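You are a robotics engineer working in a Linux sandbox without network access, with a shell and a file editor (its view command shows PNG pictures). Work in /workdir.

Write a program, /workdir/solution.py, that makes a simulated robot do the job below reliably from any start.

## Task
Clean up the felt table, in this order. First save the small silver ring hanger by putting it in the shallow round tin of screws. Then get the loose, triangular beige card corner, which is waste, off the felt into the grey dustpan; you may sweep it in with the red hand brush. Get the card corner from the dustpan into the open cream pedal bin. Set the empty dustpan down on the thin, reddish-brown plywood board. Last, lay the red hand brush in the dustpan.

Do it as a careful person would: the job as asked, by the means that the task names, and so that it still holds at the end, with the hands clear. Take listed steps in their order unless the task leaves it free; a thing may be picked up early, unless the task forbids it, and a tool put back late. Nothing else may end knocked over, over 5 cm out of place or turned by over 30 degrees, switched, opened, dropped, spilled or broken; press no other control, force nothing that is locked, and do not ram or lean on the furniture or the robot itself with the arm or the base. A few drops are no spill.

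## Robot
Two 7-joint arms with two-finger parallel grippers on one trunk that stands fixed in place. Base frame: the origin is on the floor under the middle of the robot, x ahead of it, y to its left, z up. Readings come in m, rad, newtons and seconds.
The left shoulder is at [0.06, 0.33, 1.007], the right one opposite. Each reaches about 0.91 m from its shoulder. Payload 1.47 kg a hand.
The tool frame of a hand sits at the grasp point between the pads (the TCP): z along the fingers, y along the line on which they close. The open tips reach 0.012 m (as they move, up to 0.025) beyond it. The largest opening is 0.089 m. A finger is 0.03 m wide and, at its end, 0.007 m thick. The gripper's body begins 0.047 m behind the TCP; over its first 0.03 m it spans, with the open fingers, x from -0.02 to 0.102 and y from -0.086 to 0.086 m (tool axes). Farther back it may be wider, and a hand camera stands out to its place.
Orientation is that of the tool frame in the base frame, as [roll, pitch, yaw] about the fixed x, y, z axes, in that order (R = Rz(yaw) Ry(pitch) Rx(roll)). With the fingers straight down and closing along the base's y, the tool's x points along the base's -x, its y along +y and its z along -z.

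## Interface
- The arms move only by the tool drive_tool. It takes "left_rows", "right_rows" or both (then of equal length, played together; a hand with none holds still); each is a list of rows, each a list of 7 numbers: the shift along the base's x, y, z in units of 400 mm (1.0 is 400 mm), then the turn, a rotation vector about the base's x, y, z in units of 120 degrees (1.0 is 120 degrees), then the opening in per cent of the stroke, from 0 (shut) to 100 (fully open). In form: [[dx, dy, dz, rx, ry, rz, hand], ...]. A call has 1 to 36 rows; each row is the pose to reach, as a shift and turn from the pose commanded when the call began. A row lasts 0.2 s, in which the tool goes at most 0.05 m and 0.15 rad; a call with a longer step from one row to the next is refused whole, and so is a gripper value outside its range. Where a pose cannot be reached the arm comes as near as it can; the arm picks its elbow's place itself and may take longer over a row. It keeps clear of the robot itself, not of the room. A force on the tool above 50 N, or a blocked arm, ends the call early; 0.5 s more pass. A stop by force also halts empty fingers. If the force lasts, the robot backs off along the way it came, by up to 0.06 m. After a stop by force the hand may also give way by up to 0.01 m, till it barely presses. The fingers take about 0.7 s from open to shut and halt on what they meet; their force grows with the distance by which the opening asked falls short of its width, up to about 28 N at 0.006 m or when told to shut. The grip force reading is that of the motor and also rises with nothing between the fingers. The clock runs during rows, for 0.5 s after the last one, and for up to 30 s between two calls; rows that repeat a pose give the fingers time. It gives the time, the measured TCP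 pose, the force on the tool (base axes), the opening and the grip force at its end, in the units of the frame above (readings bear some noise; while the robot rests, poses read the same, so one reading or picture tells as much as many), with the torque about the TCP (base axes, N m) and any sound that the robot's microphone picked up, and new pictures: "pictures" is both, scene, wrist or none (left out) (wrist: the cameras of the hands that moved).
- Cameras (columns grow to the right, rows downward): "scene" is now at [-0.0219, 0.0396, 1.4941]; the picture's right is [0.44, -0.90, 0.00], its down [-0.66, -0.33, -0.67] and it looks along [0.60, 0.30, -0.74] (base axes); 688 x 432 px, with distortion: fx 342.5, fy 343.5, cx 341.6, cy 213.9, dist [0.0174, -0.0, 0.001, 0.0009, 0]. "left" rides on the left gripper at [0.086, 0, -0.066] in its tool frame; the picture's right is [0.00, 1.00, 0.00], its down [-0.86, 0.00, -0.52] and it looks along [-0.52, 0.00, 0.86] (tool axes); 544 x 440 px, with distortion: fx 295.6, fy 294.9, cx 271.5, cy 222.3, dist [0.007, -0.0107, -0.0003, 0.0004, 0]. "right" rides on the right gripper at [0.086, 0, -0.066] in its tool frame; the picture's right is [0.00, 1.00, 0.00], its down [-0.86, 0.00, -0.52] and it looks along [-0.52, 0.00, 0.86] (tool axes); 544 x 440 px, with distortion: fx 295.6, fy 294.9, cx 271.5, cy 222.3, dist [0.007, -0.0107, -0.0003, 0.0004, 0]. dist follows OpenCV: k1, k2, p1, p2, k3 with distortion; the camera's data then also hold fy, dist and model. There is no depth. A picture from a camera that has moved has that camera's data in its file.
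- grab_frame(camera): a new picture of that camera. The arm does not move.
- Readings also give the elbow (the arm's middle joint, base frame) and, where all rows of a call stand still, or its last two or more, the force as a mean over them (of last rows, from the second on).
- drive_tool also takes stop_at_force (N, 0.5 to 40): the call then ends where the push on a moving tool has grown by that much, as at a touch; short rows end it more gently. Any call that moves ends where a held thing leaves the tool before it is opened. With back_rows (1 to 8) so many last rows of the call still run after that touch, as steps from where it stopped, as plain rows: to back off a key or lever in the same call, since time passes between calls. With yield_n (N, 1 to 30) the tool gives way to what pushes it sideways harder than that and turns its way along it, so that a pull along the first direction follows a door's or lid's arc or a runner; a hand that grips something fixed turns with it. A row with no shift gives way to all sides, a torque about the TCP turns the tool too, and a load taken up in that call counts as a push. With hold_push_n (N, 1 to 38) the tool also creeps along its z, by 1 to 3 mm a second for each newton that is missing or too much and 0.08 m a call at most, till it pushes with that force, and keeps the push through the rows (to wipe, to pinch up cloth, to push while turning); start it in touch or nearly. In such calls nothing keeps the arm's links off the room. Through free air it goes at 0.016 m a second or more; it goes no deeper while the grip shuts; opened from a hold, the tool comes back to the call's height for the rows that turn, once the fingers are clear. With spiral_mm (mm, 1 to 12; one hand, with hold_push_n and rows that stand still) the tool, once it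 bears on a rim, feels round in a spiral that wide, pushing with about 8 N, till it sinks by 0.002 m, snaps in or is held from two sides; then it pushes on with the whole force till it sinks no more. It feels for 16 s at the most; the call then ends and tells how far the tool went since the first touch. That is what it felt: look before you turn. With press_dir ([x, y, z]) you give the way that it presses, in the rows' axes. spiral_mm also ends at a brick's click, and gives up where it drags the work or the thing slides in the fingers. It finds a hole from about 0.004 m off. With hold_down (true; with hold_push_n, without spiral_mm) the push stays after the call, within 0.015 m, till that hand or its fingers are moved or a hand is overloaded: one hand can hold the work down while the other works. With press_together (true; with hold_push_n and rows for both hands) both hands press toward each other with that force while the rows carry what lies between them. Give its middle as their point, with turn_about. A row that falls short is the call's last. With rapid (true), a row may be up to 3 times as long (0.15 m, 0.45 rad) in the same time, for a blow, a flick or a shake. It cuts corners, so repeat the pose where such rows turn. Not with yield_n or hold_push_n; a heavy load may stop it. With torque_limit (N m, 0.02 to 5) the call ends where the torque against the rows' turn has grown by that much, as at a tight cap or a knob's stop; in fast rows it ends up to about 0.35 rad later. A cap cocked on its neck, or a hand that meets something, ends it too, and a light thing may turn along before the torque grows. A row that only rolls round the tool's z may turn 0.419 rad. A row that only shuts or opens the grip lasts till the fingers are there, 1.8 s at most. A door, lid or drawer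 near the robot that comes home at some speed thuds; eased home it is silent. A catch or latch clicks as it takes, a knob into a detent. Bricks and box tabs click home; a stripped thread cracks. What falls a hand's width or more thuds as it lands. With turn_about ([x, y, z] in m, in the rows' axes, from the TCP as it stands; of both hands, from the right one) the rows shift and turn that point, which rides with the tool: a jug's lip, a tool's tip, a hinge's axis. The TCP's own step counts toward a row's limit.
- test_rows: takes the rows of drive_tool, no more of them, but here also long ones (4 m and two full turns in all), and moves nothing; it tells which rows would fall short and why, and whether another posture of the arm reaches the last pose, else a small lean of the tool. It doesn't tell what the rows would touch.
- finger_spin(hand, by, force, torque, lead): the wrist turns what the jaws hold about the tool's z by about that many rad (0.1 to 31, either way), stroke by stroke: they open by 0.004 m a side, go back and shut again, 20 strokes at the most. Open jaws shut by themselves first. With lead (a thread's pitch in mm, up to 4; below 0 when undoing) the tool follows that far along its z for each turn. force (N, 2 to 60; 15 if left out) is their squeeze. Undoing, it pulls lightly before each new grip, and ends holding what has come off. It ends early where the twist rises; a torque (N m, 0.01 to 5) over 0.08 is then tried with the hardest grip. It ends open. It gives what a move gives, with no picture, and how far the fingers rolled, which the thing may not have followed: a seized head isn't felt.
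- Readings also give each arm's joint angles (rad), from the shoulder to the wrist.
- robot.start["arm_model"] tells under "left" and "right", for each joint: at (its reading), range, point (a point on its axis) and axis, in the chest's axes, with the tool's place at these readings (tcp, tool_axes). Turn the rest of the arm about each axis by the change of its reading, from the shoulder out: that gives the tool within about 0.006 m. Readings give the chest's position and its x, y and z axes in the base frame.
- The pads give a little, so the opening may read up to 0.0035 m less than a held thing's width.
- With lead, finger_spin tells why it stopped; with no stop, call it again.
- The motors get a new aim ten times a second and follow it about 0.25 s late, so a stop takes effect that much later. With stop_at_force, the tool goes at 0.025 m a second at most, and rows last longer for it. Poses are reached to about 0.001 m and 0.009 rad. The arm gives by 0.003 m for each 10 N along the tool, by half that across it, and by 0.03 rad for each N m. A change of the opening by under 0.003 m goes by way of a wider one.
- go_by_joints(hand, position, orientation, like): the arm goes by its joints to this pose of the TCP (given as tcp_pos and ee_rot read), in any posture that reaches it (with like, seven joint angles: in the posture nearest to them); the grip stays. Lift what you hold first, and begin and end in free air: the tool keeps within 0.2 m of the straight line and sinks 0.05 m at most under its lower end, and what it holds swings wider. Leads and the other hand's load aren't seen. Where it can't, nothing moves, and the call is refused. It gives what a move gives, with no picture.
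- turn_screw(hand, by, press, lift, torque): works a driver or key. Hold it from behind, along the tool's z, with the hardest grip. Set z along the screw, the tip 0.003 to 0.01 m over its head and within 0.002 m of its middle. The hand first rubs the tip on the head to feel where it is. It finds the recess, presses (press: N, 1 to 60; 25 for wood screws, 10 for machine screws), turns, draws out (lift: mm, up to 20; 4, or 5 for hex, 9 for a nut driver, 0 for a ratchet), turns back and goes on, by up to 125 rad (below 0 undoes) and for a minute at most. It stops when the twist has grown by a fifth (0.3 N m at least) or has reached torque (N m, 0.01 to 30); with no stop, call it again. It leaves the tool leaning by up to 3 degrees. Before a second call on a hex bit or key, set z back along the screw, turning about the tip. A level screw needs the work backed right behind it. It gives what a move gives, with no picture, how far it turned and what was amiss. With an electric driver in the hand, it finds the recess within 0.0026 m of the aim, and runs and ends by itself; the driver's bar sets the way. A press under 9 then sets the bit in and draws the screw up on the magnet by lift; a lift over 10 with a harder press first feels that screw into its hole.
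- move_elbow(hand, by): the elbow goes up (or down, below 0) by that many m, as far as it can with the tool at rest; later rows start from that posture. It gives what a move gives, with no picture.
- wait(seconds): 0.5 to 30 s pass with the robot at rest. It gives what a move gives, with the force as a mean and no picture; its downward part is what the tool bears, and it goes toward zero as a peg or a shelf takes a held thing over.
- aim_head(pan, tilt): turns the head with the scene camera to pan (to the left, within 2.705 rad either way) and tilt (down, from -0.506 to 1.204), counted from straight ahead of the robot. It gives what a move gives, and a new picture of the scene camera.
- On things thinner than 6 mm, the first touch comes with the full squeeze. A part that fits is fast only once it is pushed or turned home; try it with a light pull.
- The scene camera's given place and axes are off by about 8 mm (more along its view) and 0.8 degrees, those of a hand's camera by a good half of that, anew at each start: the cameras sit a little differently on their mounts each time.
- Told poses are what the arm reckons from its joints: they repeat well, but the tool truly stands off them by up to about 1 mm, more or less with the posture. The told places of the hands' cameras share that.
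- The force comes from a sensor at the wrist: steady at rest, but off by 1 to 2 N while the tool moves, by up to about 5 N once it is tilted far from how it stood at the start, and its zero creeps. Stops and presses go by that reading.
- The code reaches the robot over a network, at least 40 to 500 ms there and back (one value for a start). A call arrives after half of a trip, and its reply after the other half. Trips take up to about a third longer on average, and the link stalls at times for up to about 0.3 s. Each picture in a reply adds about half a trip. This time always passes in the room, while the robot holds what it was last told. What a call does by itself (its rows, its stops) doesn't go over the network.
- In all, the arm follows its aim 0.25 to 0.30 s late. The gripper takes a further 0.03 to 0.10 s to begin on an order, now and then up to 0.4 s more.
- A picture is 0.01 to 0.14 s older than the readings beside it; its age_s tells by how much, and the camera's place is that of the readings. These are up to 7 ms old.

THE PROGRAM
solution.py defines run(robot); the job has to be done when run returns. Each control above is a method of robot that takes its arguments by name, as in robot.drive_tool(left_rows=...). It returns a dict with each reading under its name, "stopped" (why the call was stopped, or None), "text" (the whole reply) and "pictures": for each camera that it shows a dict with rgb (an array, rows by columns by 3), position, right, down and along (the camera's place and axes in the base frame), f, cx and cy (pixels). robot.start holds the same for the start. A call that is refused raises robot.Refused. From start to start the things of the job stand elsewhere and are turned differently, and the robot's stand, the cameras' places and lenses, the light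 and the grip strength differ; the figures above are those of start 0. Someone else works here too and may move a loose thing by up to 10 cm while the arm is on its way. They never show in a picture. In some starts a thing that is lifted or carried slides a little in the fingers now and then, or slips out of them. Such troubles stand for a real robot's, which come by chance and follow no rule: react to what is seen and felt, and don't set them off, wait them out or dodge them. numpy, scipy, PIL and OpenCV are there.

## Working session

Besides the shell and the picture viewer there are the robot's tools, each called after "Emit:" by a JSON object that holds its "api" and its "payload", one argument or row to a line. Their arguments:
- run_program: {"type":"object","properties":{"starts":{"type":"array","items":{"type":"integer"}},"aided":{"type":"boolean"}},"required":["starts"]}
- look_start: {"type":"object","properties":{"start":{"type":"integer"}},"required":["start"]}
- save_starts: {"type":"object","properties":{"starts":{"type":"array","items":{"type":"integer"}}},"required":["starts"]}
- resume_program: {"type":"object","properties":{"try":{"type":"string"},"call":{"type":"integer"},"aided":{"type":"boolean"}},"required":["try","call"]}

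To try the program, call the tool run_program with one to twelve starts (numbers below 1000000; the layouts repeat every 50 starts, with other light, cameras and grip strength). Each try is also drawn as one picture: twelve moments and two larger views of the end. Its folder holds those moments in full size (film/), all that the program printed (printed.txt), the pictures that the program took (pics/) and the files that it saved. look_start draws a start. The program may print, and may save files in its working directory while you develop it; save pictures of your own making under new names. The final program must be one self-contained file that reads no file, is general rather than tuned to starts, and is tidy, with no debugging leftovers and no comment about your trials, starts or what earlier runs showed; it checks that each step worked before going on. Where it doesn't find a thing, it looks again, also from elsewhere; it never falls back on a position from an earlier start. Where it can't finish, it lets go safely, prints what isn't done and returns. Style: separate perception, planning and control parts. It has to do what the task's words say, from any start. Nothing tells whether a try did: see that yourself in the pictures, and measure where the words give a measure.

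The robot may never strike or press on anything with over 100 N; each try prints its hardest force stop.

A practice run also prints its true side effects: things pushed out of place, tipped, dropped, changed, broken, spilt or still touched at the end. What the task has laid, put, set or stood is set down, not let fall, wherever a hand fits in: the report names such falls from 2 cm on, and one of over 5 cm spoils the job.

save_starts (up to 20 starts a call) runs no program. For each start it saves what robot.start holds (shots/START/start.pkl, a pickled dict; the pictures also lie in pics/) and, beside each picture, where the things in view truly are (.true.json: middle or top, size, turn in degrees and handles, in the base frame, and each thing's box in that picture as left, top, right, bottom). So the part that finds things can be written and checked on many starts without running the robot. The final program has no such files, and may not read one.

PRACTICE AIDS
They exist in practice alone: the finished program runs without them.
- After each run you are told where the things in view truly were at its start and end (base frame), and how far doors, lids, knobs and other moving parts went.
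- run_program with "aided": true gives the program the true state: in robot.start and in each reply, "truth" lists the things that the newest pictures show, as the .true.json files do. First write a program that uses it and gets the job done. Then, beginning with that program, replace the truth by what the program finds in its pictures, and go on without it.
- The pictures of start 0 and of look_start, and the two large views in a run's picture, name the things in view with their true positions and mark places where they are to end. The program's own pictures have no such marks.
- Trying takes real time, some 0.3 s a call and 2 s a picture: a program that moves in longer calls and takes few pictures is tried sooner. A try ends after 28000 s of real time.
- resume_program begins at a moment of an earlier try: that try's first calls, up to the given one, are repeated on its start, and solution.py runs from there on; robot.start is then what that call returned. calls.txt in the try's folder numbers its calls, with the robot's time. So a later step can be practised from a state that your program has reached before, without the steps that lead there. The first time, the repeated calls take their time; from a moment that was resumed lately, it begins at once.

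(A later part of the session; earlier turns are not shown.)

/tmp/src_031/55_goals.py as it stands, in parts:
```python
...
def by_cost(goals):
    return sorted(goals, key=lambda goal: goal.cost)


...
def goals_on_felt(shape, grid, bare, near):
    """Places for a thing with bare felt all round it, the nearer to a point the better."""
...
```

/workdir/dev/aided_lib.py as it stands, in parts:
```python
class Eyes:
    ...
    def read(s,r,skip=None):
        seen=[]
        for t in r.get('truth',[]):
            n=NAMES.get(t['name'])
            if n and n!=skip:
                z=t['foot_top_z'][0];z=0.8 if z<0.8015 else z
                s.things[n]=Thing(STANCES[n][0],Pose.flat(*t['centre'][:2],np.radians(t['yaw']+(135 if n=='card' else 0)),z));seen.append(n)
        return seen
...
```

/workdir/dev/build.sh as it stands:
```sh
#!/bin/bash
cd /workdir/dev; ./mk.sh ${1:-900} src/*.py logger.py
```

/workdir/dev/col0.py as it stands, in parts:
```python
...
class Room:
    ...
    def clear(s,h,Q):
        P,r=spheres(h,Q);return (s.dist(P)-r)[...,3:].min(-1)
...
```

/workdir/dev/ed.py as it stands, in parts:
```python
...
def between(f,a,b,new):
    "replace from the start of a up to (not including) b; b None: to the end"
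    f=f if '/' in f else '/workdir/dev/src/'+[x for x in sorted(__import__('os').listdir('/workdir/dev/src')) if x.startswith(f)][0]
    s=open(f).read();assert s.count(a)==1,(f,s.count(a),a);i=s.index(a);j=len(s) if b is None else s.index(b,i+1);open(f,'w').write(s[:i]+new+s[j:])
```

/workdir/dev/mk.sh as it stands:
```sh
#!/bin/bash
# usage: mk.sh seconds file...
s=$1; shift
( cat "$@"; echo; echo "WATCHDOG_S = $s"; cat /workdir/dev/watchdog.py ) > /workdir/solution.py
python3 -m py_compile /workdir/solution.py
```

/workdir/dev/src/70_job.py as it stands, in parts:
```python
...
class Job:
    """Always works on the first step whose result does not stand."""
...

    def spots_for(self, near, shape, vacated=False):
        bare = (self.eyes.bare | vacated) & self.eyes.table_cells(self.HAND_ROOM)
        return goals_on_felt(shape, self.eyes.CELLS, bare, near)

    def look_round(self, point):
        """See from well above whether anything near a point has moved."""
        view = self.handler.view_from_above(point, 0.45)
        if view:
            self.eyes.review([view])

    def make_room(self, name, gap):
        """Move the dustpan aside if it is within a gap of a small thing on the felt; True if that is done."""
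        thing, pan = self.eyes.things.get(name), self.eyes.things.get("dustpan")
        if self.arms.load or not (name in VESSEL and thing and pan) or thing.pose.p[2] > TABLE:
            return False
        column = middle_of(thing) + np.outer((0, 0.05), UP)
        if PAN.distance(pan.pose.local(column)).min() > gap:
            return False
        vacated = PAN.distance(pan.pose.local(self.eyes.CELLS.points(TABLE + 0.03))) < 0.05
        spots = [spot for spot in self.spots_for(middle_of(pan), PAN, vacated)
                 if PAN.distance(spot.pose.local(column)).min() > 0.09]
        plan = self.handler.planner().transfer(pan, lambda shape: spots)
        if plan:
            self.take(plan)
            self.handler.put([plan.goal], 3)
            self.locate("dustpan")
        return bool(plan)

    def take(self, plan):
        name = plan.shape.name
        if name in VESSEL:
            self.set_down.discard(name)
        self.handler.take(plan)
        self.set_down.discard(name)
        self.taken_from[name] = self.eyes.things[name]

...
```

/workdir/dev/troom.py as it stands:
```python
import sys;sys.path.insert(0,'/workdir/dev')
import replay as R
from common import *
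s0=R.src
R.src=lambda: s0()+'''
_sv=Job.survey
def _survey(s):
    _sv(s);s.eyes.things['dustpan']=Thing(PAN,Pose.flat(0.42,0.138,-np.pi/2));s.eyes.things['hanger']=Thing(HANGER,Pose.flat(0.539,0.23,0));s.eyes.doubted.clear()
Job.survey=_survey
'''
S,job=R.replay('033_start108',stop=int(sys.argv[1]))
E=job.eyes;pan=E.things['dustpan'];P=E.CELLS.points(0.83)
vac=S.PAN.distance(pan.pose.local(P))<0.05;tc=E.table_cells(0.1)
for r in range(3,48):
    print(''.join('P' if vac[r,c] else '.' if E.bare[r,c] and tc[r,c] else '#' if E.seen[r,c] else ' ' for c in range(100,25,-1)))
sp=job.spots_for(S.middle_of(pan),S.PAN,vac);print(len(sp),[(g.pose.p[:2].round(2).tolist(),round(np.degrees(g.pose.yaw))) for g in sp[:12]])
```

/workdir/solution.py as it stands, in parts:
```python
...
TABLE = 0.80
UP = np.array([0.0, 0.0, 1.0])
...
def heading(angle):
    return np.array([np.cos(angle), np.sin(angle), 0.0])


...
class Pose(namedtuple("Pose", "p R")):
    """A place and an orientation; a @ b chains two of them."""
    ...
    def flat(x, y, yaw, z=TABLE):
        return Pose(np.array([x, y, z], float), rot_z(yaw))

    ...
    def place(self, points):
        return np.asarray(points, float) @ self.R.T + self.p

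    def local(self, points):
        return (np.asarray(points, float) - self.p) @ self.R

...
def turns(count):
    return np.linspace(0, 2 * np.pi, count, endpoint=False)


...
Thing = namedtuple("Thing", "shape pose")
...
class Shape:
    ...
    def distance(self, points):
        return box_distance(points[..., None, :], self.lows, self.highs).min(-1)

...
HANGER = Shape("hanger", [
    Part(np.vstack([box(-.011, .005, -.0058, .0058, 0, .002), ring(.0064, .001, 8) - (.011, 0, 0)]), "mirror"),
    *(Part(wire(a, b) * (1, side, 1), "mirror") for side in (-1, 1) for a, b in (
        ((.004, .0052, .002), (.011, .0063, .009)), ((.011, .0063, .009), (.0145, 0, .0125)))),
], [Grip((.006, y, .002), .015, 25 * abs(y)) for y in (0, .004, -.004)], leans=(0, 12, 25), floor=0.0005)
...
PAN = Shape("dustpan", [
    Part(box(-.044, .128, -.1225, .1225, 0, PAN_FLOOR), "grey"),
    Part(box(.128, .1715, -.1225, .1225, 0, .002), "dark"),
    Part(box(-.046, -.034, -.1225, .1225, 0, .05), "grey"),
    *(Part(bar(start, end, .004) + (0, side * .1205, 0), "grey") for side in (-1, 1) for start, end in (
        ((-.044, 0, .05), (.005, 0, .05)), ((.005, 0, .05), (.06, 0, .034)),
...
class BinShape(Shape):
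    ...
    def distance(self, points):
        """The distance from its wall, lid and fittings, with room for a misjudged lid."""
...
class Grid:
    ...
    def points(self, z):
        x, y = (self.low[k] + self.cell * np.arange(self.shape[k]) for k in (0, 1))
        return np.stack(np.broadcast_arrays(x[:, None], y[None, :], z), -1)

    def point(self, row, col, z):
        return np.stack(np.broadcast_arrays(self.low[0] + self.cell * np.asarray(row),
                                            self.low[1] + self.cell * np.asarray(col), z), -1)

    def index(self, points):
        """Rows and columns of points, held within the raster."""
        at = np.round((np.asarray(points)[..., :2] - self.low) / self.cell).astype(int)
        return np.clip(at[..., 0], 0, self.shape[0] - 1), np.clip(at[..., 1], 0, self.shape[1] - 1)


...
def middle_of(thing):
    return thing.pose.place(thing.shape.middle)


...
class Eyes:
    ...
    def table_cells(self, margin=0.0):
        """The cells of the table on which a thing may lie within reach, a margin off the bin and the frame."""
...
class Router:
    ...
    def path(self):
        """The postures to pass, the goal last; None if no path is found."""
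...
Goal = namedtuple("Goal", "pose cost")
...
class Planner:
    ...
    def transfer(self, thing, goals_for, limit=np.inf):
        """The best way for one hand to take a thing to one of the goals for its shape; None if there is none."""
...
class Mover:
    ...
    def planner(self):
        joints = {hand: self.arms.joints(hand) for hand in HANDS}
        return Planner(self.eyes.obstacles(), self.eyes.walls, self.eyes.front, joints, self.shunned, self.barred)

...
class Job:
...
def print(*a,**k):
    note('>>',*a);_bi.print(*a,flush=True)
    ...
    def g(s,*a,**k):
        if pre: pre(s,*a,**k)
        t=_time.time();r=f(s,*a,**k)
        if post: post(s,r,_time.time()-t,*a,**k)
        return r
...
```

```bash
cd /workdir/dev && cat > /tmp/e1.py <<'EOF'
import sys;sys.path.insert(0,'/workdir/dev')
from ed import *
s=open('/workdir/dev/src/55_goals.py').read()
s+='''

def goals_clear_of(pan, point, grid, bare):
    """Places on bare felt, near where the dustpan stands, that leave more room round a point."""
    def gap(pose):
        return PAN.distance(pose.local(point + np.outer((0, 0.05), UP))).min()

    goals = []
    for far, toward, spin in product((0.04, 0.06, 0.09, 0.13), turns(12), (0, 0.3, -0.3, 0.6, -0.6)):
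        pose = Pose.flat(*(pan.pose.p + far * heading(toward))[:2], pan.pose.yaw + spin)
        if gap(pose) > max(0.045, gap(pan.pose) + 0.02) and bare[grid.index(pose.place(PAN.skin))].all():
            goals.append(Goal(pose, far + 0.3 * abs(spin) + 20 * max(0, 0.12 - gap(pose))))
    return by_cost(goals)
'''
open('/workdir/dev/src/55_goals.py','w').write(s)
between('70','    def spots_for(self','    def look_round','''    def bare_felt(self):
        return self.eyes.bare & self.eyes.table_cells(self.HAND_ROOM)

    def spots_for(self, near, shape):
        return goals_on_felt(shape, self.eyes.CELLS, self.bare_felt(), near)

''')
between('70','        column = middle_of(thing) + np.outer','        if plan:\n            self.take(plan)','''        if gap_to(pan.pose, middle_of(thing)) > gap:
            return False
        cells = self.eyes.CELLS
        vacated = PAN.distance(pan.pose.local(cells.points(TABLE + 0.03))) < 0.04
        spots = goals_clear_of(pan.pose, middle_of(thing), cells, self.bare_felt() | vacated)
        plan = self.handler.planner().transfer(pan, lambda shape: spots)
''')
between('55','def goals_clear_of',None,'''def gap_to(pan_pose, point):
    """How far the dustpan is from a point on the felt and from the fingers' way down to it."""
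    return PAN.distance(pan_pose.local(point + np.outer((0, 0.05), UP))).min()


def goals_clear_of(pan_pose, point, grid, bare):
    """Places on bare felt, near where the dustpan stands, that leave more room round a point."""
    goals, least = [], max(0.045, gap_to(pan_pose, point) + 0.02)
    for far, toward, spin in product((0.04, 0.06, 0.09, 0.13), turns(12), (0, 0.3, -0.3, 0.6, -0.6)):
        pose = Pose.flat(*(pan_pose.p + far * heading(toward))[:2], pan_pose.yaw + spin)
        gap = gap_to(pose, point)
        if gap > least and bare[grid.index(pose.place(PAN.skin))].all():
            goals.append(Goal(pose, far + 0.3 * abs(spin) + 20 * max(0, 0.12 - gap)))
    return by_cost(goals)
''')
EOF
python /tmp/e1.py && sed -n '/def bare_felt/,/def take/p' src/70_job.py && cat replay.py && ./build.sh 1200 && cat >> ../solution.py <<'EOF'
_sv=Job.survey
def _survey(s):
    _sv(s);s.eyes.things['dustpan']=Thing(PAN,Pose.flat(0.42,0.138,-np.pi/2));s.eyes.things['hanger']=Thing(HANGER,Pose.flat(0.539,0.23,0));s.eyes.doubted.clear()
Job.survey=_survey
EOF
sed -i '/^sp=job/d' troom.py && cat >> troom.py <<'EOF'
h=E.things['hanger'];print('gap',S.gap_to(pan.pose,S.middle_of(h)))
vac=S.PAN.distance(pan.pose.local(P))<0.04
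sp=S.goals_clear_of(pan.pose,S.middle_of(h),E.CELLS,job.bare_felt()|vac);print(len(sp),[(g.pose.p[:2].round(2).tolist(),round(np.degrees(g.pose.yaw)),round(g.cost,2),round(S.gap_to(g.pose,S.middle_of(h)),3)) for g in sp[:12]])
EOF
OMP_NUM_THREADS=1 timeout 300 python troom.py 30 2>&1 | tail -4 | cut -c1-700
```

```text
    def bare_felt(self):
        return self.eyes.bare & self.eyes.table_cells(self.HAND_ROOM)

    def spots_for(self, near, shape):
        return goals_on_felt(shape, self.eyes.CELLS, self.bare_felt(), near)

    def look_round(self, point):
        """See from well above whether anything near a point has moved."""
        view = self.handler.view_from_above(point, 0.45)
        if view:
            self.eyes.review([view])

    def make_room(self, name, gap):
        """Move the dustpan aside if it is within a gap of a small thing on the felt; True if that is done."""
        thing, pan = self.eyes.things.get(name), self.eyes.things.get("dustpan")
        if self.arms.load or not (name in VESSEL and thing and pan) or thing.pose.p[2] > TABLE:
            return False
        if gap_to(pan.pose, middle_of(thing)) > gap:
            return False
        cells = self.eyes.CELLS
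        vacated = PAN.distance(pan.pose.local(cells.points(TABLE + 0.03))) < 0.04
        spots = goals_clear_of(pan.pose, middle_of(thing), cells, self.bare_felt() | vacated)
        plan = self.handler.planner().transfer(pan, lambda shape: spots)
        if plan:
            self.take(plan)
            self.handler.put([plan.goal], 3)
            self.locate("dustpan")
        return bool(plan)

    def take(self, plan):
"replay.py RUN: feeds the logged replies of a run to the present source, as long as the kinds of calls agree"
import sys,os;sys.path.insert(0,'/workdir/dev')
from common import *; from logs import entries
class Diverged(BaseException): pass
def replies(run):
    out=[];pics=[e['file'] for e in entries(run)]
    with open(f'/workdir/runs/{run}/replies.pkl','rb') as f:
        for _ in range(5000):
            try: out.append(pickle.load(f))
            except EOFError: break
    for c,a,r in out:
        for p in ((r or {}).get('pictures') or {}).values(): p['file']=pics.pop(0)
    return out
class Robot:
    class Refused(Exception): pass
    def __init__(s,run,stop=10**9): s.R=replies(run);s.k=0;s.stop=stop;s.start=s.full(s.R[0][2])
    def full(s,r):
        for p in (r.get('pictures') or {}).values(): p['rgb']=cv2.imread(p['file'])[...,::-1].copy()
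        return r
    def __getattr__(s,name):
        def f(**a):
            s.k+=1
            if s.k>=min(len(s.R),s.stop) or s.R[s.k][0]!=name: raise Diverged(s.k,name)
            if s.R[s.k][2] is None: raise s.Refused('as logged')
            return s.full(s.R[s.k][2])
        return f
def replay(run,stop=10**9,log=False):
    "the module and the job as they stand when call number `stop` is asked for"
    import types
    text=src()+(open('/workdir/dev/logger.py').read() if log else '');open('/tmp/sol_mod.py','w').write(text);S=types.ModuleType('sol');exec(compile(text,'/tmp/sol_mod.py','exec'),S.__dict__)
    os.makedirs('/tmp/rp',exist_ok=True);os.chdir('/tmp/rp');robot=Robot(run,stop);job=S.Job(robot)
    try: job.do()
    except Diverged as e: print('stopped at',e.args)
    except S.Trouble as e: print('TROUBLE',e)
    return S,job
if __name__=='__main__': replay(sys.argv[1],log=True)
                         ..######.################.########                
                            ############################                   
gap 0.010129807359579683
5 [([0.4, 0.1], -109, np.float64(1.12), np.float64(0.075)), ([0.4, 0.1], -75, np.float64(1.41), np.float64(0.061)), ([0.46, 0.14], -92, np.float64(1.45), np.float64(0.05)), ([0.4, 0.1], -58, np.float64(1.47), np.float64(0.062)), ([0.42, 0.17], -109, np.float64(1.54), np.float64(0.052))]
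```

Emit:
{"api": "resume_program", "payload": {
  "try": "031_start108",
  "call": 31,
  "aided": true
}}

```text
start 108: the program ran to its end; ended at 363 s after 186 calls; force stops 0; side effects: none; picture: runs/034_start108/film.png
truly, at the start (base frame, m): picture hanger middle [0.539, 0.23, 0.807], turned 0.0 degrees; screw tin middle [0.52, -0.109, 0.807], turned -123.0 degrees; card corner middle [0.389, -0.264, 0.813], turned -59.0 degrees; dustpan middle [0.42, 0.138, 0.832], turned -90.0 degrees; pedal bin middle [0.363, 0.488, 0.972], turned -97.0 degrees; plywood backing board middle [0.825, 0.294, 0.802], turned 112.0 degrees; hand brush middle [0.689, 0.647, 0.839], turned 3.0 degrees; pedal bin lid middle [0.51, 0.469, 1.274], turned to 94.0 degrees (shut 0.0, open 94.0)
truly, at the end (base frame, m): picture hanger middle [0.52, -0.113, 0.811], turned -65.0 degrees; screw tin middle [0.52, -0.109, 0.807], turned -123.0 degrees; dustpan middle [0.825, 0.295, 0.836], turned 111.0 degrees; pedal bin middle [0.363, 0.488, 0.972], turned -97.0 degrees; plywood backing board middle [0.825, 0.294, 0.802], turned 112.0 degrees; hand brush middle [0.758, 0.375, 0.826], turned -5.0 degrees; pedal bin lid middle [0.51, 0.469, 1.274], turned to 94.0 degrees (shut 0.0, open 94.0); pedal middle [0.214, 0.507, 0.839], turned to -0.0 degrees (shut 0.0, open 6.0)
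truly, parts that move: pedal bin lid turns from 0 (shut) to 94 (open) degrees: 94 at the start, 94 to 94 on the way, 94 at the end; pedal turns from 0 (shut) to 6 (open) degrees: -0 at the start, -0 to -0 on the way, -0 at the end; stapler base turns from 170 (shut) to 0 (open) degrees: 0.2 at the start, 0.2 to 0.2 on the way, 0.2 at the end; stapler handle turns from 0 (shut) to 8 (open) degrees: -0 at the start, -0 to -0 on the way, -0 at the end
Trying again: the fingers did not get hold of the hanger.
relay brush direct 5.0 None 0s
Trying again: the way down is not free.
relay brush direct 4.6 None 0s
The table is cleaned up.
```

```bash
cd /workdir && grep -v "^ *$" runs/034_start108/log.txt | cut -c1-170 | head -70
```

```text
  1   69.3 aim_h 
  2   70.9 aim_h 
  3   72.7 aim_h 
  find bin 4/1
  find dustpan NO
  find board NO
  find card 6/-2
  find tin 6/0
  find brush NO
  find hanger NO
  4   77.7 go_by r p[ 0.211 -0.566  1.25 ] w0.0888 g0 F[-0.3  0.3  0.2] 
  5   79.0 go_by l p[0.525 0.152 0.975] w0.0297 g0 F[0.1 0.  0.1] 
  6   80.3 go_by l p[0.495 0.08  1.014] w0.0297 g0 F[0.  0.3 0.2] 
  7   81.7 go_by l p[0.455 0.019 1.056] w0.0297 g0 F[ 0.2 -0.2  0.3] 
  8   83.0 go_by l p[ 0.408 -0.029  1.101] w0.0297 g0 F[-0.1  0.1  0.1] 
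  9   84.3 aim_h 
  find bin 4/0
  find dustpan NO
  find board NO
  find card 6/-2
  find tin 6/0
  find brush NO
  find hanger NO
survey ['bin 4/0', 'card 6/-2', 'tin 6/0'] [Wall(normal=array([-0.009,  0.992, -0.13 ]), offset=np.float64(0.5918376800410322))] (array([1.   , 0.009, 0.   ]), np.float64
  transfer left c1.2 g0.0 x0.01 lean 0 roll 0 0.3s
===== take hanger None
 10   89.4 drive l p[ 0.409 -0.029  1.1  ] w0.0297 g0 F[-0.1  0.1  0.1] 
 11   90.8 go_by l p[0.467 0.037 1.039] w0.0297 g0 F[-0.1  0.3  0.1] 
 12   92.2 go_by l p[0.515 0.125 0.985] w0.0297 g0 F[0.  0.2 0. ] 
 13   93.8 go_by l p[0.545 0.234 0.941] w0.0297 g0 F[0.  0.1 0.2] 
 14    0.0 grab_ left
  find hanger 3/3
 15   97.8 drive l p[0.548 0.234 0.866] w0.0297 g0 F[-0.2  0.2  0.2] 
 16    0.0 grab_ left
  find hanger 2/3
 17   99.2 drive l p[0.548 0.234 0.865] w0.0297 g0 F[0.  0.1 0.5] STOP stopped in row 2 (left hand): the force on the tool changed by as much as was asked; the commanded 
 18  100.3 drive l p[0.548 0.234 0.865] w0.0297 g0 F[-0.4  0.3  0.3] STOP stopped in row 2 (left hand): the force on the tool changed by as much as was asked; the command
 19  101.7 drive l p[0.546 0.234 0.941] w0.0297 g0 F[-0.2  0.2  0. ] 
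  vantage [0.538 0.23  0.807] 0.45 left 0.1s
 20  103.7 drive l p[0.546 0.234 0.941] w0.0888 g0 F[-0.1  0.   0.2] 
 21  105.1 go_by l p[0.541 0.203 1.053] w0.0888 g0 F[0.  0.2 0.1] 
 22  106.4 go_by l p[0.529 0.205 1.164] w0.0888 g0 F[-0.3  0.7 -0.2] 
 23    0.0 grab_ left
  find dustpan 2/-0
>> Trying again: the fingers did not get hold of the hanger.
  transfer left c1.5 g1.1 x0.03 lean 0 roll 0 0.1s
===== take dustpan None
 24  108.6 drive l p[0.529 0.205 1.164] w0.0297 g0 F[-0.5  0.4  0. ] 
  route 3 0.03 [0.075 0.061] 0.1s
 25  109.8 go_by l p[0.528 0.181 1.151] w0.0297 g0 F[-0.3  0.3  0.1] 
 26  111.0 go_by l p[0.5   0.215 1.033] w0.0297 g0 F[0.2 0.1 0.2] 
 27  112.3 go_by l p[0.443 0.195 0.962] w0.0297 g0 F[0.1 0.5 0.4] 
 28  113.5 go_by l p[0.417 0.175 0.937] w0.0297 g0 F[-0.3  0.   0.2] 
 29  114.6 go_by l p[0.393 0.14  0.947] w0.0297 g0 F[-0.1  0.1 -0.1] 
 30    0.0 grab_ left
  find dustpan 2/-0
 31  118.7 drive l p[0.39  0.138 0.872] w0.0297 g0 F[0.  0.2 0.2] 
 32    0.0 grab_ left
  find dustpan NO
 33  120.4 aim_h 
  find dustpan 2/0
 34  123.0 drive l p[0.394 0.137 0.832] w0.0297 g0 F[0.3 0.2 0. ] 
 35  124.8 drive l p[0.393 0.137 0.832] w0.0026 g23 F[-1.2 -0.1  0.4]  [dustpan (0.515, 0.164, 0.832, -92.0, 0) rel[-0.031 -0.121 -0.001]]
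 36  126.7 drive l p[0.394 0.137 0.947] w0.0026 g24 F[ 0.   0.2 -2.6]  [dustpan (0.516, 0.165, 0.945, -92.0, 1) rel[-0.031 -0.121  0.002]]
===== put dustpan None
 37  127.9 go_by l p[0.278 0.112 0.947] w0.0026 g23 F[ 0.   0.2 -2.6]  [dustpan (0.403, 0.1, 0.946, -109.0, 1) rel[-0.031 -0.122  0.001]]
 38  131.5 drive l p[0.279 0.112 0.872] w0.0033 g23 F[ 0.   0.2 -2.4]  [dustpan (0.403, 0.102, 0.87, -109.0, 1) rel[-0.031 -0.121  0.002]]
 39  134.2 drive l p[0.279 0.111 0.832] w0.0026 g24 F[-0.2  0.5 -2.2] STOP stopped in row 3 (left hand): the force on the tool changed by as much as was asked; the comman
 40  135.6 drive l p[0.279 0.112 0.832] w0.0172 g0 F[-0.1  0.3  0.2] 
 41  137.5 drive l p[0.278 0.112 0.947] w0.0172 g0 F[0.4 0.4 0. ] 
```

View /workdir/runs/034_start108/film.png

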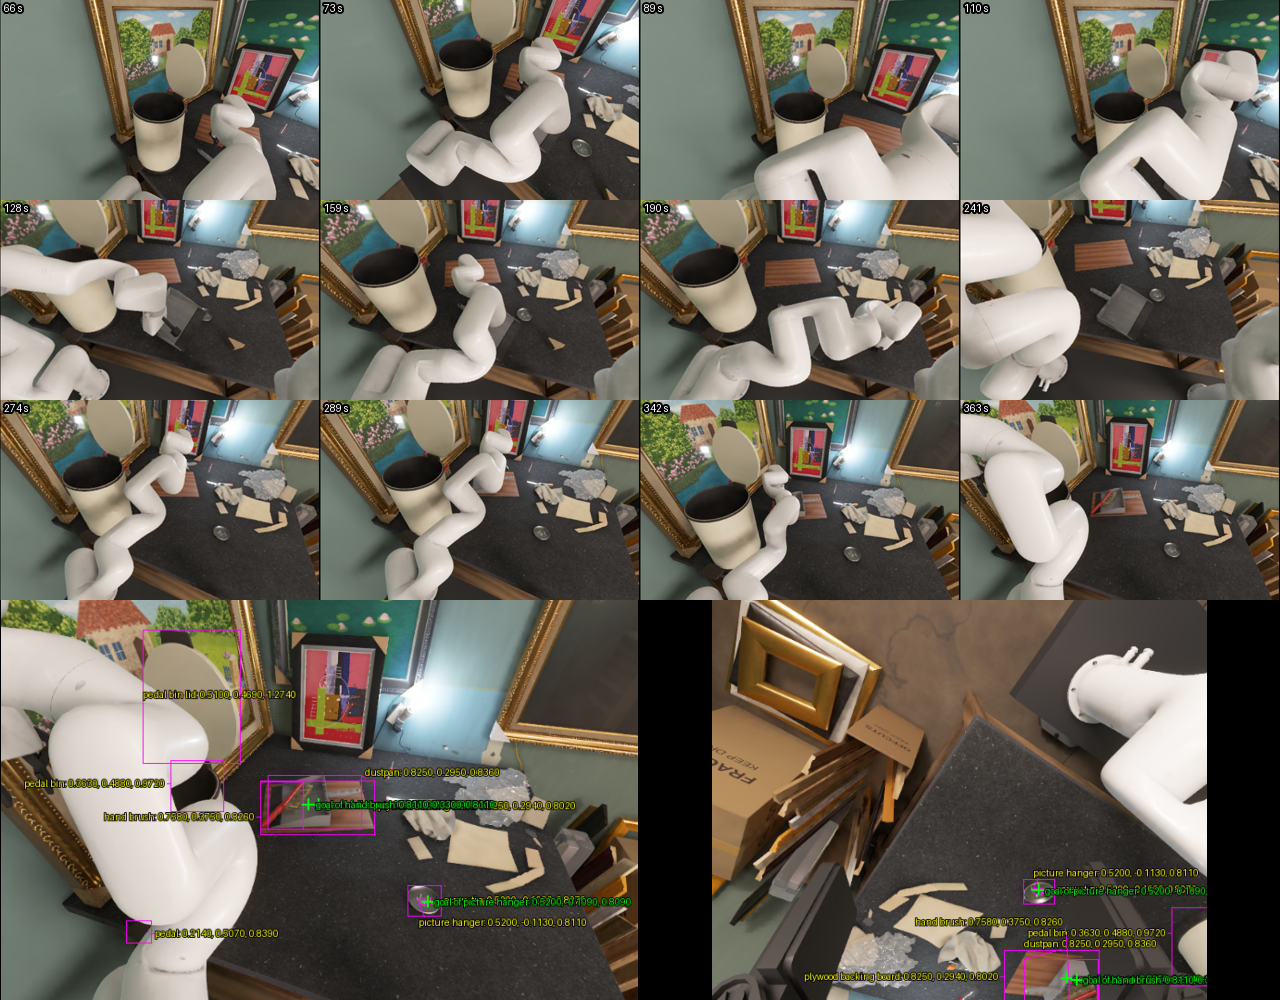

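```bash
cd /workdir && dev/build.sh 1200 && tail -3 solution.py | cut -c1-150 && grep -c _survey solution.py; cp -r dev/src /tmp/src_034
```

```text
        _inner_run(robot)
    finally:
        _t.cancel()
0
```

Emit:
{"api": "run_program", "payload": {
  "starts": [119,120,121,122,123,124,126,127,128,129,130,131],
  "aided": true
}}

```text
start 119: the program ran to its end; ended at 259 s after 137 calls; force stops 0; side effects: none; picture: runs/035_start119/film.png
truly, at the start (base frame, m): picture hanger middle [0.539, 0.33, 0.807], turned 0.0 degrees; screw tin middle [0.499, -0.002, 0.807], turned 90.0 degrees; card corner middle [0.294, -0.045, 0.813], turned -149.0 degrees; dustpan middle [0.42, 0.238, 0.832], turned -90.0 degrees; pedal bin middle [0.323, 0.633, 0.972], turned 87.0 degrees; plywood backing board middle [0.75, 0.3, 0.802], turned -90.0 degrees; hand brush middle [0.682, 0.527, 0.839], turned 179.0 degrees; pedal bin lid middle [0.175, 0.641, 1.274], turned to 94.0 degrees (shut 0.0, open 94.0)
truly, at the end (base frame, m): picture hanger middle [0.502, -0.003, 0.813], turned -42.0 degrees; screw tin middle [0.499, -0.002, 0.807], turned 90.0 degrees; dustpan middle [0.745, 0.298, 0.836], turned 91.0 degrees; pedal bin middle [0.323, 0.633, 0.972], turned 87.0 degrees; plywood backing board middle [0.75, 0.3, 0.802], turned -90.0 degrees; hand brush middle [0.762, 0.316, 0.846], turned 136.0 degrees
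truly, parts that move: pedal bin lid turns from 0 (shut) to 94 (open) degrees: 94 at the start, 94 to 94 on the way, 94 at the end; pedal turns from 0 (shut) to 6 (open) degrees: -0 at the start, -0 to -0 on the way, -0 at the end; stapler handle turns from 0 (shut) to 8 (open) degrees: -0 at the start, -0 to -0 on the way, -0 at the end; stapler base turns from 170 (shut) to 0 (open) degrees: 0.2 at the start, 0.2 to 0.2 on the way, 0.2 at the end
The table is cleaned up.

start 120: the program ran to its end; ended at 241 s after 146 calls; force stops 0; side effects: none; picture: runs/035_start120/film.png
truly, at the start (base frame, m): picture hanger middle [0.489, 0.28, 0.807], turned 0.0 degrees; screw tin middle [0.541, -0.061, 0.807], turned 125.0 degrees; card corner middle [0.369, -0.226, 0.813], turned -81.0 degrees; dustpan middle [0.37, 0.188, 0.832], turned -90.0 degrees; pedal bin middle [0.283, 0.567, 0.972], turned 87.0 degrees; plywood backing board middle [0.7, 0.25, 0.802], turned -90.0 degrees; hand brush middle [0.673, 0.553, 0.839], turned -167.0 degrees; pedal bin lid middle [0.135, 0.576, 1.274], turned to 94.0 degrees (shut 0.0, open 94.0)
truly, at the end (base frame, m): picture hanger middle [0.542, -0.059, 0.811], turned -27.0 degrees; screw tin middle [0.541, -0.061, 0.807], turned 125.0 degrees; dustpan middle [0.694, 0.249, 0.836], turned 91.0 degrees; pedal bin middle [0.283, 0.567, 0.972], turned 87.0 degrees; plywood backing board middle [0.7, 0.25, 0.802], turned -90.0 degrees; hand brush middle [0.674, 0.266, 0.846], turned 46.0 degrees; pedal middle [0.433, 0.558, 0.839], turned to -0.0 degrees (shut 0.0, open 6.0)
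truly, parts that move: pedal bin lid turns from 0 (shut) to 94 (open) degrees: 94 at the start, 94 to 94 on the way, 94 at the end; pedal turns from 0 (shut) to 6 (open) degrees: -0 at the start, -0 to -0 on the way, -0 at the end; stapler base turns from 170 (shut) to 0 (open) degrees: 0.2 at the start, 0.2 to 0.2 on the way, 0.2 at the end; stapler handle turns from 0 (shut) to 8 (open) degrees: -0 at the start, -0 to -0 on the way, -0 at the end
The table is cleaned up.

start 121: the program ran to its end; ended at 276 s after 152 calls; force stops 0; side effects: none; picture: runs/035_start121/film.png
truly, at the start (base frame, m): picture hanger middle [0.489, 0.23, 0.807], turned 0.0 degrees; screw tin middle [0.479, -0.107, 0.807], turned -10.0 degrees; card corner middle [0.24, -0.15, 0.813], turned -143.0 degrees; dustpan middle [0.37, 0.138, 0.832], turned -90.0 degrees; pedal bin middle [0.383, 0.499, 0.972], turned -5.0 degrees; plywood backing board middle [0.7, 0.2, 0.802], turned -90.0 degrees; hand brush middle [0.752, 0.488, 0.839], turned 25.0 degrees
truly, at the end (base frame, m): picture hanger middle [0.486, -0.105, 0.813], turned -37.0 degrees; screw tin middle [0.479, -0.107, 0.807], turned -10.0 degrees; dustpan middle [0.7, 0.202, 0.836], turned 90.0 degrees; pedal bin middle [0.383, 0.499, 0.972], turned -5.0 degrees; plywood backing board middle [0.7, 0.2, 0.802], turned -90.0 degrees; hand brush middle [0.683, 0.218, 0.846], turned 45.0 degrees; pedal bin lid middle [0.395, 0.646, 1.274], turned to 94.0 degrees (shut 0.0, open 94.0); pedal middle [0.37, 0.35, 0.839], turned to -0.0 degrees (shut 0.0, open 6.0)
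truly, parts that move: pedal turns from 0 (shut) to 6 (open) degrees: -0 at the start, -0 to -0 on the way, -0 at the end; stapler base turns from 170 (shut) to 0 (open) degrees: 0.2 at the start, 0.2 to 0.2 on the way, 0.2 at the end; stapler handle turns from 0 (shut) to 8 (open) degrees: -0 at the start, -0 to -0 on the way, -0 at the end; pedal bin lid turns from 0 (shut) to 94 (open) degrees: 94 at the start, 94 to 94 on the way, 94 at the end
Trying again: the brush is not where it was.
The table is cleaned up.

start 122: the program ran to its end; ended at 308 s after 202 calls; force stops 0; side effects: none; picture: runs/035_start122/film.png
truly, at the start (base frame, m): picture hanger middle [0.489, 0.28, 0.807], turned 0.0 degrees; screw tin middle [0.502, -0.105, 0.807], turned 14.0 degrees; card corner middle [0.42, -0.3, 0.813], turned -59.0 degrees; dustpan middle [0.37, 0.188, 0.832], turned -90.0 degrees; pedal bin middle [0.357, 0.573, 0.972], turned 89.0 degrees; plywood backing board middle [0.76, 0.237, 0.802], turned -173.0 degrees; hand brush middle [0.787, 0.556, 0.839], turned 43.0 degrees; pedal bin lid middle [0.209, 0.577, 1.274], turned to 94.0 degrees (shut 0.0, open 94.0)
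truly, at the end (base frame, m): picture hanger middle [0.506, -0.101, 0.811], turned -51.0 degrees; screw tin middle [0.502, -0.105, 0.807], turned 14.0 degrees; dustpan middle [0.882, 0.533, 0.834], turned -164.0 degrees; pedal bin middle [0.357, 0.573, 0.972], turned 89.0 degrees; plywood backing board middle [0.76, 0.237, 0.802], turned -173.0 degrees; hand brush middle [0.787, 0.557, 0.844], turned 42.0 degrees; garden painting middle [0.744, 0.808, 1.222], turned 0.0 degrees; pedal middle [0.507, 0.569, 0.839], turned to -0.0 degrees (shut 0.0, open 6.0)
truly, parts that move: pedal bin lid turns from 0 (shut) to 94 (open) degrees: 94 at the start, 94 to 94 on the way, 94 at the end; pedal turns from 0 (shut) to 6 (open) degrees: -0 at the start, -0 to -0 on the way, -0 at the end; stapler base turns from 170 (shut) to 0 (open) degrees: 0.2 at the start, 0.2 to 0.2 on the way, 0.2 at the end; stapler handle turns from 0 (shut) to 8 (open) degrees: -0 at the start, -0 to -0 on the way, -0 at the end
Trying again: something has moved.
Trying again: the dustpan is not where it was.
relay dustpan direct 12.0 None 0s
Trying again: no hand can take the dustpan to the board.
relay dustpan direct 12.0 None 0s
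Trying again: no hand can take the dustpan to the board.
relay dustpan direct 12.0 None 0s
Trying again: no hand can take the dustpan to the board.
relay dustpan direct 12.0 None 0s
Trying again: no hand can take the dustpan to the board.
relay dustpan direct 12.0 None 0s
Trying again: no hand can take the dustpan to the board.
relay dustpan direct 12.0 None 0s
Trying again: no hand can take the dustpan to the board.
relay dustpan direct 12.0 None 0s
Trying again: no hand can take the dustpan to the board.
relay dustpan direct 12.0 None 0s
Trying again: no hand can take the dustpan to the board.
relay dustpan direct 12.0 None 0s
Trying again: no hand can take the dustpan to the board.
relay dustpan direct 12.0 None 0s
Trying again: no hand can take the dustpan to the board.
relay dustpan direct 12.0 None 0s
Trying again: no hand can take the dustpan to the board.
relay dustpan direct 12.0 None 0s
Trying again: no hand can take the dustpan to the board.
relay dustpan direct 12.0 None 0s
Trying again: no hand can take the dustpan to the board.
relay dustpan direct 12.0 None 0s
Trying again: no hand can take the dustpan to the board.
relay dustpan direct 12.0 None 0s
Trying again: no hand can take the dustpan to the board.
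relay dustpan direct 12.0 None 0s
Stopping: no hand can take the dustpan to the board, and too much has gone wrong.
Not done: set the dustpan down on the board.
Not done: lay the brush in the dustpan.

start 123: the program ran to its end; ended at 249 s after 137 calls; force stops 0; side effects: none; picture: runs/035_start123/film.png
truly, at the start (base frame, m): picture hanger middle [0.489, 0.38, 0.807], turned 0.0 degrees; screw tin middle [0.467, 0.044, 0.807], turned -111.0 degrees; card corner middle [0.337, -0.116, 0.813], turned -98.0 degrees; dustpan middle [0.37, 0.288, 0.832], turned -90.0 degrees; pedal bin middle [0.283, 0.662, 0.972], turned -168.0 degrees; plywood backing board middle [0.7, 0.35, 0.802], turned -90.0 degrees; hand brush middle [0.801, 0.689, 0.839], turned -69.0 degrees; pedal bin lid middle [0.313, 0.517, 1.274], turned to 94.0 degrees (shut 0.0, open 94.0)
truly, at the end (base frame, m): picture hanger middle [0.475, 0.042, 0.813], turned -21.0 degrees; screw tin middle [0.467, 0.044, 0.807], turned -111.0 degrees; dustpan middle [0.696, 0.352, 0.836], turned 91.0 degrees; pedal bin middle [0.283, 0.662, 0.972], turned -168.0 degrees; plywood backing board middle [0.7, 0.35, 0.802], turned -90.0 degrees; hand brush middle [0.709, 0.382, 0.847], turned 135.0 degrees; pedal bin lid middle [0.313, 0.517, 1.274], turned to 94.0 degrees (shut 0.0, open 94.0)
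truly, parts that move: pedal bin lid turns from 0 (shut) to 94 (open) degrees: 94 at the start, 94 to 94 on the way, 94 at the end; stapler base turns from 170 (shut) to 0 (open) degrees: 0.2 at the start, 0.2 to 0.2 on the way, 0.2 at the end; stapler handle turns from 0 (shut) to 8 (open) degrees: -0 at the start, -0 to -0 on the way, -0 at the end; pedal turns from 0 (shut) to 6 (open) degrees: -0 at the start, -0 to -0 on the way, -0 at the end
The table is cleaned up.

start 124: the program ran to its end; ended at 240 s after 139 calls; force stops 0; side effects: none; picture: runs/035_start124/film.png
truly, at the start (base frame, m): picture hanger middle [0.539, 0.33, 0.807], turned 0.0 degrees; screw tin middle [0.545, -0.106, 0.807], turned -69.0 degrees; card corner middle [0.402, -0.234, 0.813], turned 179.0 degrees; dustpan middle [0.42, 0.238, 0.832], turned -90.0 degrees; pedal bin middle [0.321, 0.604, 0.972], turned 91.0 degrees; plywood backing board middle [0.75, 0.3, 0.802], turned -90.0 degrees; hand brush middle [0.668, 0.6, 0.839], turned -151.0 degrees; pedal bin lid middle [0.173, 0.602, 1.274], turned to 94.0 degrees (shut 0.0, open 94.0)
truly, at the end (base frame, m): picture hanger middle [0.548, -0.107, 0.812], turned -55.0 degrees; screw tin middle [0.545, -0.106, 0.807], turned -69.0 degrees; dustpan middle [0.745, 0.3, 0.836], turned 91.0 degrees; pedal bin middle [0.321, 0.604, 0.972], turned 91.0 degrees; plywood backing board middle [0.75, 0.3, 0.802], turned -90.0 degrees; hand brush middle [0.761, 0.319, 0.846], turned 136.0 degrees; pedal bin lid middle [0.173, 0.602, 1.274], turned to 94.0 degrees (shut 0.0, open 94.0)
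truly, parts that move: pedal bin lid turns from 0 (shut) to 94 (open) degrees: 94 at the start, 94 to 94 on the way, 94 at the end; pedal turns from 0 (shut) to 6 (open) degrees: -0 at the start, -0 to -0 on the way, -0 at the end; stapler base turns from 170 (shut) to 0 (open) degrees: 0.2 at the start, 0.2 to 0.2 on the way, 0.2 at the end; stapler handle turns from 0 (shut) to 8 (open) degrees: -0 at the start, -0 to -0 on the way, -0 at the end
The table is cleaned up.

start 126: the program ran to its end; ended at 258 s after 149 calls; force stops 0; side effects: none; picture: runs/035_start126/film.png
truly, at the start (base frame, m): picture hanger middle [0.489, 0.38, 0.807], turned 0.0 degrees; screw tin middle [0.482, -0.033, 0.807], turned -19.0 degrees; card corner middle [0.382, -0.156, 0.813], turned -48.0 degrees; dustpan middle [0.37, 0.288, 0.832], turned -90.0 degrees; pedal bin middle [0.387, 0.668, 0.972], turned -102.0 degrees; plywood backing board middle [0.788, 0.427, 0.802], turned -12.0 degrees; hand brush middle [0.766, 0.733, 0.839], turned -23.0 degrees
truly, at the end (base frame, m): screw tin middle [0.482, -0.033, 0.807], turned -19.0 degrees; dustpan middle [0.787, 0.425, 0.836], turned 168.0 degrees; pedal bin middle [0.387, 0.668, 0.972], turned -102.0 degrees; plywood backing board middle [0.788, 0.427, 0.802], turned -12.0 degrees; hand brush middle [0.755, 0.478, 0.847], turned -88.0 degrees; pedal bin lid middle [0.532, 0.637, 1.274], turned to 94.0 degrees (shut 0.0, open 94.0); pedal middle [0.24, 0.699, 0.839], turned to -0.0 degrees (shut 0.0, open 6.0)
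truly, parts that move: stapler base turns from 170 (shut) to 0 (open) degrees: 0.2 at the start, 0.2 to 0.2 on the way, 0.2 at the end; stapler handle turns from 0 (shut) to 8 (open) degrees: -0 at the start, -0 to -0 on the way, -0 at the end; pedal turns from 0 (shut) to 6 (open) degrees: -0 at the start, -0 to -0 on the way, -0 at the end; pedal bin lid turns from 0 (shut) to 94 (open) degrees: 94 at the start, 94 to 94 on the way, 94 at the end
Trying again: something has moved.
The table is cleaned up.

start 127: the program ran to its end; ended at 240 s after 143 calls; force stops 0; side effects: none; picture: runs/035_start127/film.png
truly, at the start (base frame, m): picture hanger middle [0.489, 0.48, 0.807], turned 0.0 degrees; screw tin middle [0.479, 0.075, 0.807], turned -117.0 degrees; card corner middle [0.214, -0.147, 0.813], turned -161.0 degrees; dustpan middle [0.37, 0.388, 0.832], turned -90.0 degrees; pedal bin middle [0.371, 0.769, 0.972], turned 106.0 degrees; plywood backing board middle [0.7, 0.45, 0.802], turned -90.0 degrees; hand brush middle [0.692, 0.837, 0.839], turned -24.0 degrees
truly, at the end (base frame, m): screw tin middle [0.479, 0.075, 0.807], turned -117.0 degrees; dustpan middle [0.698, 0.448, 0.836], turned 90.0 degrees; pedal bin middle [0.371, 0.769, 0.972], turned 106.0 degrees; plywood backing board middle [0.7, 0.45, 0.802], turned -90.0 degrees; hand brush middle [0.647, 0.498, 0.847], turned -12.0 degrees; pedal bin lid middle [0.229, 0.727, 1.274], turned to 94.0 degrees (shut 0.0, open 94.0)
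truly, parts that move: stapler handle turns from 0 (shut) to 8 (open) degrees: -0 at the start, -0 to -0 on the way, -0 at the end; pedal turns from 0 (shut) to 6 (open) degrees: -0 at the start, -0 to -0 on the way, -0 at the end; stapler base turns from 170 (shut) to 0 (open) degrees: 0.2 at the start, 0.2 to 0.2 on the way, 0.2 at the end; pedal bin lid turns from 0 (shut) to 94 (open) degrees: 94 at the start, 94 to 94 on the way, 94 at the end
Trying again: the way down is not free.
The table is cleaned up.

start 128: the program ran to its end; ended at 236 s after 140 calls; force stops 0; side effects: none; picture: runs/035_start128/film.png
truly, at the start (base frame, m): picture hanger middle [0.489, 0.33, 0.807], turned 0.0 degrees; screw tin middle [0.501, -0.107, 0.807], turned -8.0 degrees; card corner middle [0.233, 0.012, 0.813], turned -104.0 degrees; dustpan middle [0.37, 0.238, 0.832], turned -90.0 degrees; pedal bin middle [0.333, 0.618, 0.972], turned 83.0 degrees; plywood backing board middle [0.719, 0.311, 0.802], turned -79.0 degrees; hand brush middle [0.674, 0.587, 0.839], turned 172.0 degrees; pedal bin lid middle [0.186, 0.637, 1.274], turned to 94.0 degrees (shut 0.0, open 94.0)
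truly, at the end (base frame, m): picture hanger middle [0.504, -0.105, 0.811], turned -59.0 degrees; screw tin middle [0.501, -0.107, 0.807], turned -8.0 degrees; dustpan middle [0.713, 0.313, 0.836], turned 103.0 degrees; pedal bin middle [0.333, 0.618, 0.972], turned 83.0 degrees; plywood backing board middle [0.719, 0.311, 0.802], turned -79.0 degrees; hand brush middle [0.695, 0.327, 0.846], turned 58.0 degrees; pedal bin lid middle [0.186, 0.637, 1.274], turned to 94.0 degrees (shut 0.0, open 94.0)
truly, parts that move: pedal bin lid turns from 0 (shut) to 94 (open) degrees: 94 at the start, 94 to 94 on the way, 94 at the end; pedal turns from 0 (shut) to 6 (open) degrees: -0 at the start, -0 to -0 on the way, -0 at the end; stapler base turns from 170 (shut) to 0 (open) degrees: 0.2 at the start, 0.2 to 0.2 on the way, 0.2 at the end; stapler handle turns from 0 (shut) to 8 (open) degrees: -0 at the start, -0 to -0 on the way, -0 at the end
The table is cleaned up.

start 129: the program ran to its end; ended at 258 s after 133 calls; force stops 0; side effects: none; picture: runs/035_start129/film.png
truly, at the start (base frame, m): picture hanger middle [0.489, 0.28, 0.807], turned 0.0 degrees; screw tin middle [0.465, -0.076, 0.807], turned 53.0 degrees; card corner middle [0.336, -0.224, 0.813], turned -113.0 degrees; dustpan middle [0.37, 0.188, 0.832], turned -90.0 degrees; pedal bin middle [0.364, 0.584, 0.972], turned -86.0 degrees; plywood backing board middle [0.7, 0.25, 0.802], turned -90.0 degrees; hand brush middle [0.662, 0.588, 0.839], turned -45.0 degrees
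truly, at the end (base frame, m): picture hanger middle [0.466, -0.071, 0.811], turned -18.0 degrees; screw tin middle [0.465, -0.076, 0.807], turned 53.0 degrees; dustpan middle [0.699, 0.251, 0.836], turned 89.0 degrees; pedal bin middle [0.364, 0.584, 0.972], turned -86.0 degrees; plywood backing board middle [0.7, 0.25, 0.802], turned -90.0 degrees; hand brush middle [0.734, 0.282, 0.846], turned 149.0 degrees; pedal bin lid middle [0.512, 0.595, 1.274], turned to 94.0 degrees (shut 0.0, open 94.0); pedal middle [0.214, 0.573, 0.839], turned to -0.0 degrees (shut 0.0, open 6.0)
truly, parts that move: stapler base turns from 170 (shut) to 0 (open) degrees: 0.2 at the start, 0.2 to 0.2 on the way, 0.2 at the end; pedal turns from 0 (shut) to 6 (open) degrees: -0 at the start, -0 to -0 on the way, -0 at the end; stapler handle turns from 0 (shut) to 8 (open) degrees: -0 at the start, -0 to -0 on the way, -0 at the end; pedal bin lid turns from 0 (shut) to 94 (open) degrees: 94 at the start, 94 to 94 on the way, 94 at the end
The table is cleaned up.

start 130: the program ran to its end; ended at 221 s after 132 calls; force stops 0; side effects: none; picture: runs/035_start130/film.png
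truly, at the start (base frame, m): picture hanger middle [0.489, 0.33, 0.807], turned 0.0 degrees; screw tin middle [0.562, -0.019, 0.807], turned -79.0 degrees; card corner middle [0.229, -0.015, 0.813], turned -177.0 degrees; dustpan middle [0.37, 0.238, 0.832], turned -90.0 degrees; pedal bin middle [0.283, 0.604, 0.972], turned -100.0 degrees; plywood backing board middle [0.774, 0.342, 0.802], turned -180.0 degrees; hand brush middle [0.628, 0.549, 0.839], turned 3.0 degrees; pedal bin lid middle [0.429, 0.579, 1.274], turned to 94.0 degrees (shut 0.0, open 94.0)
truly, at the end (base frame, m): picture hanger middle [0.566, -0.017, 0.812], turned -58.0 degrees; screw tin middle [0.562, -0.019, 0.807], turned -79.0 degrees; dustpan middle [0.772, 0.342, 0.836], turned 180.0 degrees; pedal bin middle [0.283, 0.604, 0.972], turned -100.0 degrees; plywood backing board middle [0.774, 0.342, 0.802], turned -180.0 degrees; hand brush middle [0.737, 0.314, 0.846], turned 120.0 degrees; pedal bin lid middle [0.429, 0.579, 1.274], turned to 94.0 degrees (shut 0.0, open 94.0); pedal middle [0.135, 0.629, 0.839], turned to -0.0 degrees (shut 0.0, open 6.0)
truly, parts that move: pedal bin lid turns from 0 (shut) to 94 (open) degrees: 94 at the start, 94 to 94 on the way, 94 at the end; stapler handle turns from 0 (shut) to 8 (open) degrees: -0 at the start, -0 to -0 on the way, -0 at the end; stapler base turns from 170 (shut) to 0 (open) degrees: 0.2 at the start, 0.2 to 0.2 on the way, 0.2 at the end; pedal turns from 0 (shut) to 6 (open) degrees: -0 at the start, -0 to -0 on the way, -0 at the end
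The table is cleaned up.

start 131: the program ran to its end; ended at 408 s after 227 calls; force stops 0; side effects: none; picture: runs/035_start131/film.png
truly, at the start (base frame, m): picture hanger middle [0.489, 0.38, 0.807], turned 0.0 degrees; screw tin middle [0.562, -0.032, 0.807], turned -23.0 degrees; card corner middle [0.248, -0.146, 0.813], turned 100.0 degrees; dustpan middle [0.37, 0.287, 0.832], turned -90.0 degrees; pedal bin middle [0.34, 0.61, 0.972], turned 0.0 degrees; plywood backing board middle [0.875, 0.459, 0.802], turned -3.0 degrees
truly, at the end (base frame, m): picture hanger middle [0.565, -0.025, 0.811], turned -75.0 degrees; screw tin middle [0.562, -0.032, 0.807], turned -23.0 degrees; dustpan middle [0.871, 0.46, 0.836], turned 177.0 degrees; pedal bin middle [0.34, 0.61, 0.972], turned 0.0 degrees; plywood backing board middle [0.875, 0.459, 0.802], turned -3.0 degrees; hand brush middle [0.851, 0.481, 0.846], turned -138.0 degrees; pedal bin lid middle [0.34, 0.758, 1.274], turned to 94.0 degrees (shut 0.0, open 94.0)
truly, parts that move: pedal turns from 0 (shut) to 6 (open) degrees: -0 at the start, -0 to -0 on the way, -0 at the end; stapler base turns from 170 (shut) to 0 (open) degrees: 0.1 at the start, 0.1 to 0.1 on the way, 0.1 at the end; stapler handle turns from 0 (shut) to 8 (open) degrees: -0 at the start, -0 to -0 on the way, -0 at the end; pedal bin lid turns from 0 (shut) to 94 (open) degrees: 94 at the start, 94 to 94 on the way, 94 at the end; cardboard flap turns from 150 (shut) to 0 (open) degrees: -0 at the start, -0 to -0 on the way, -0 at the end
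The table is cleaned up.
```

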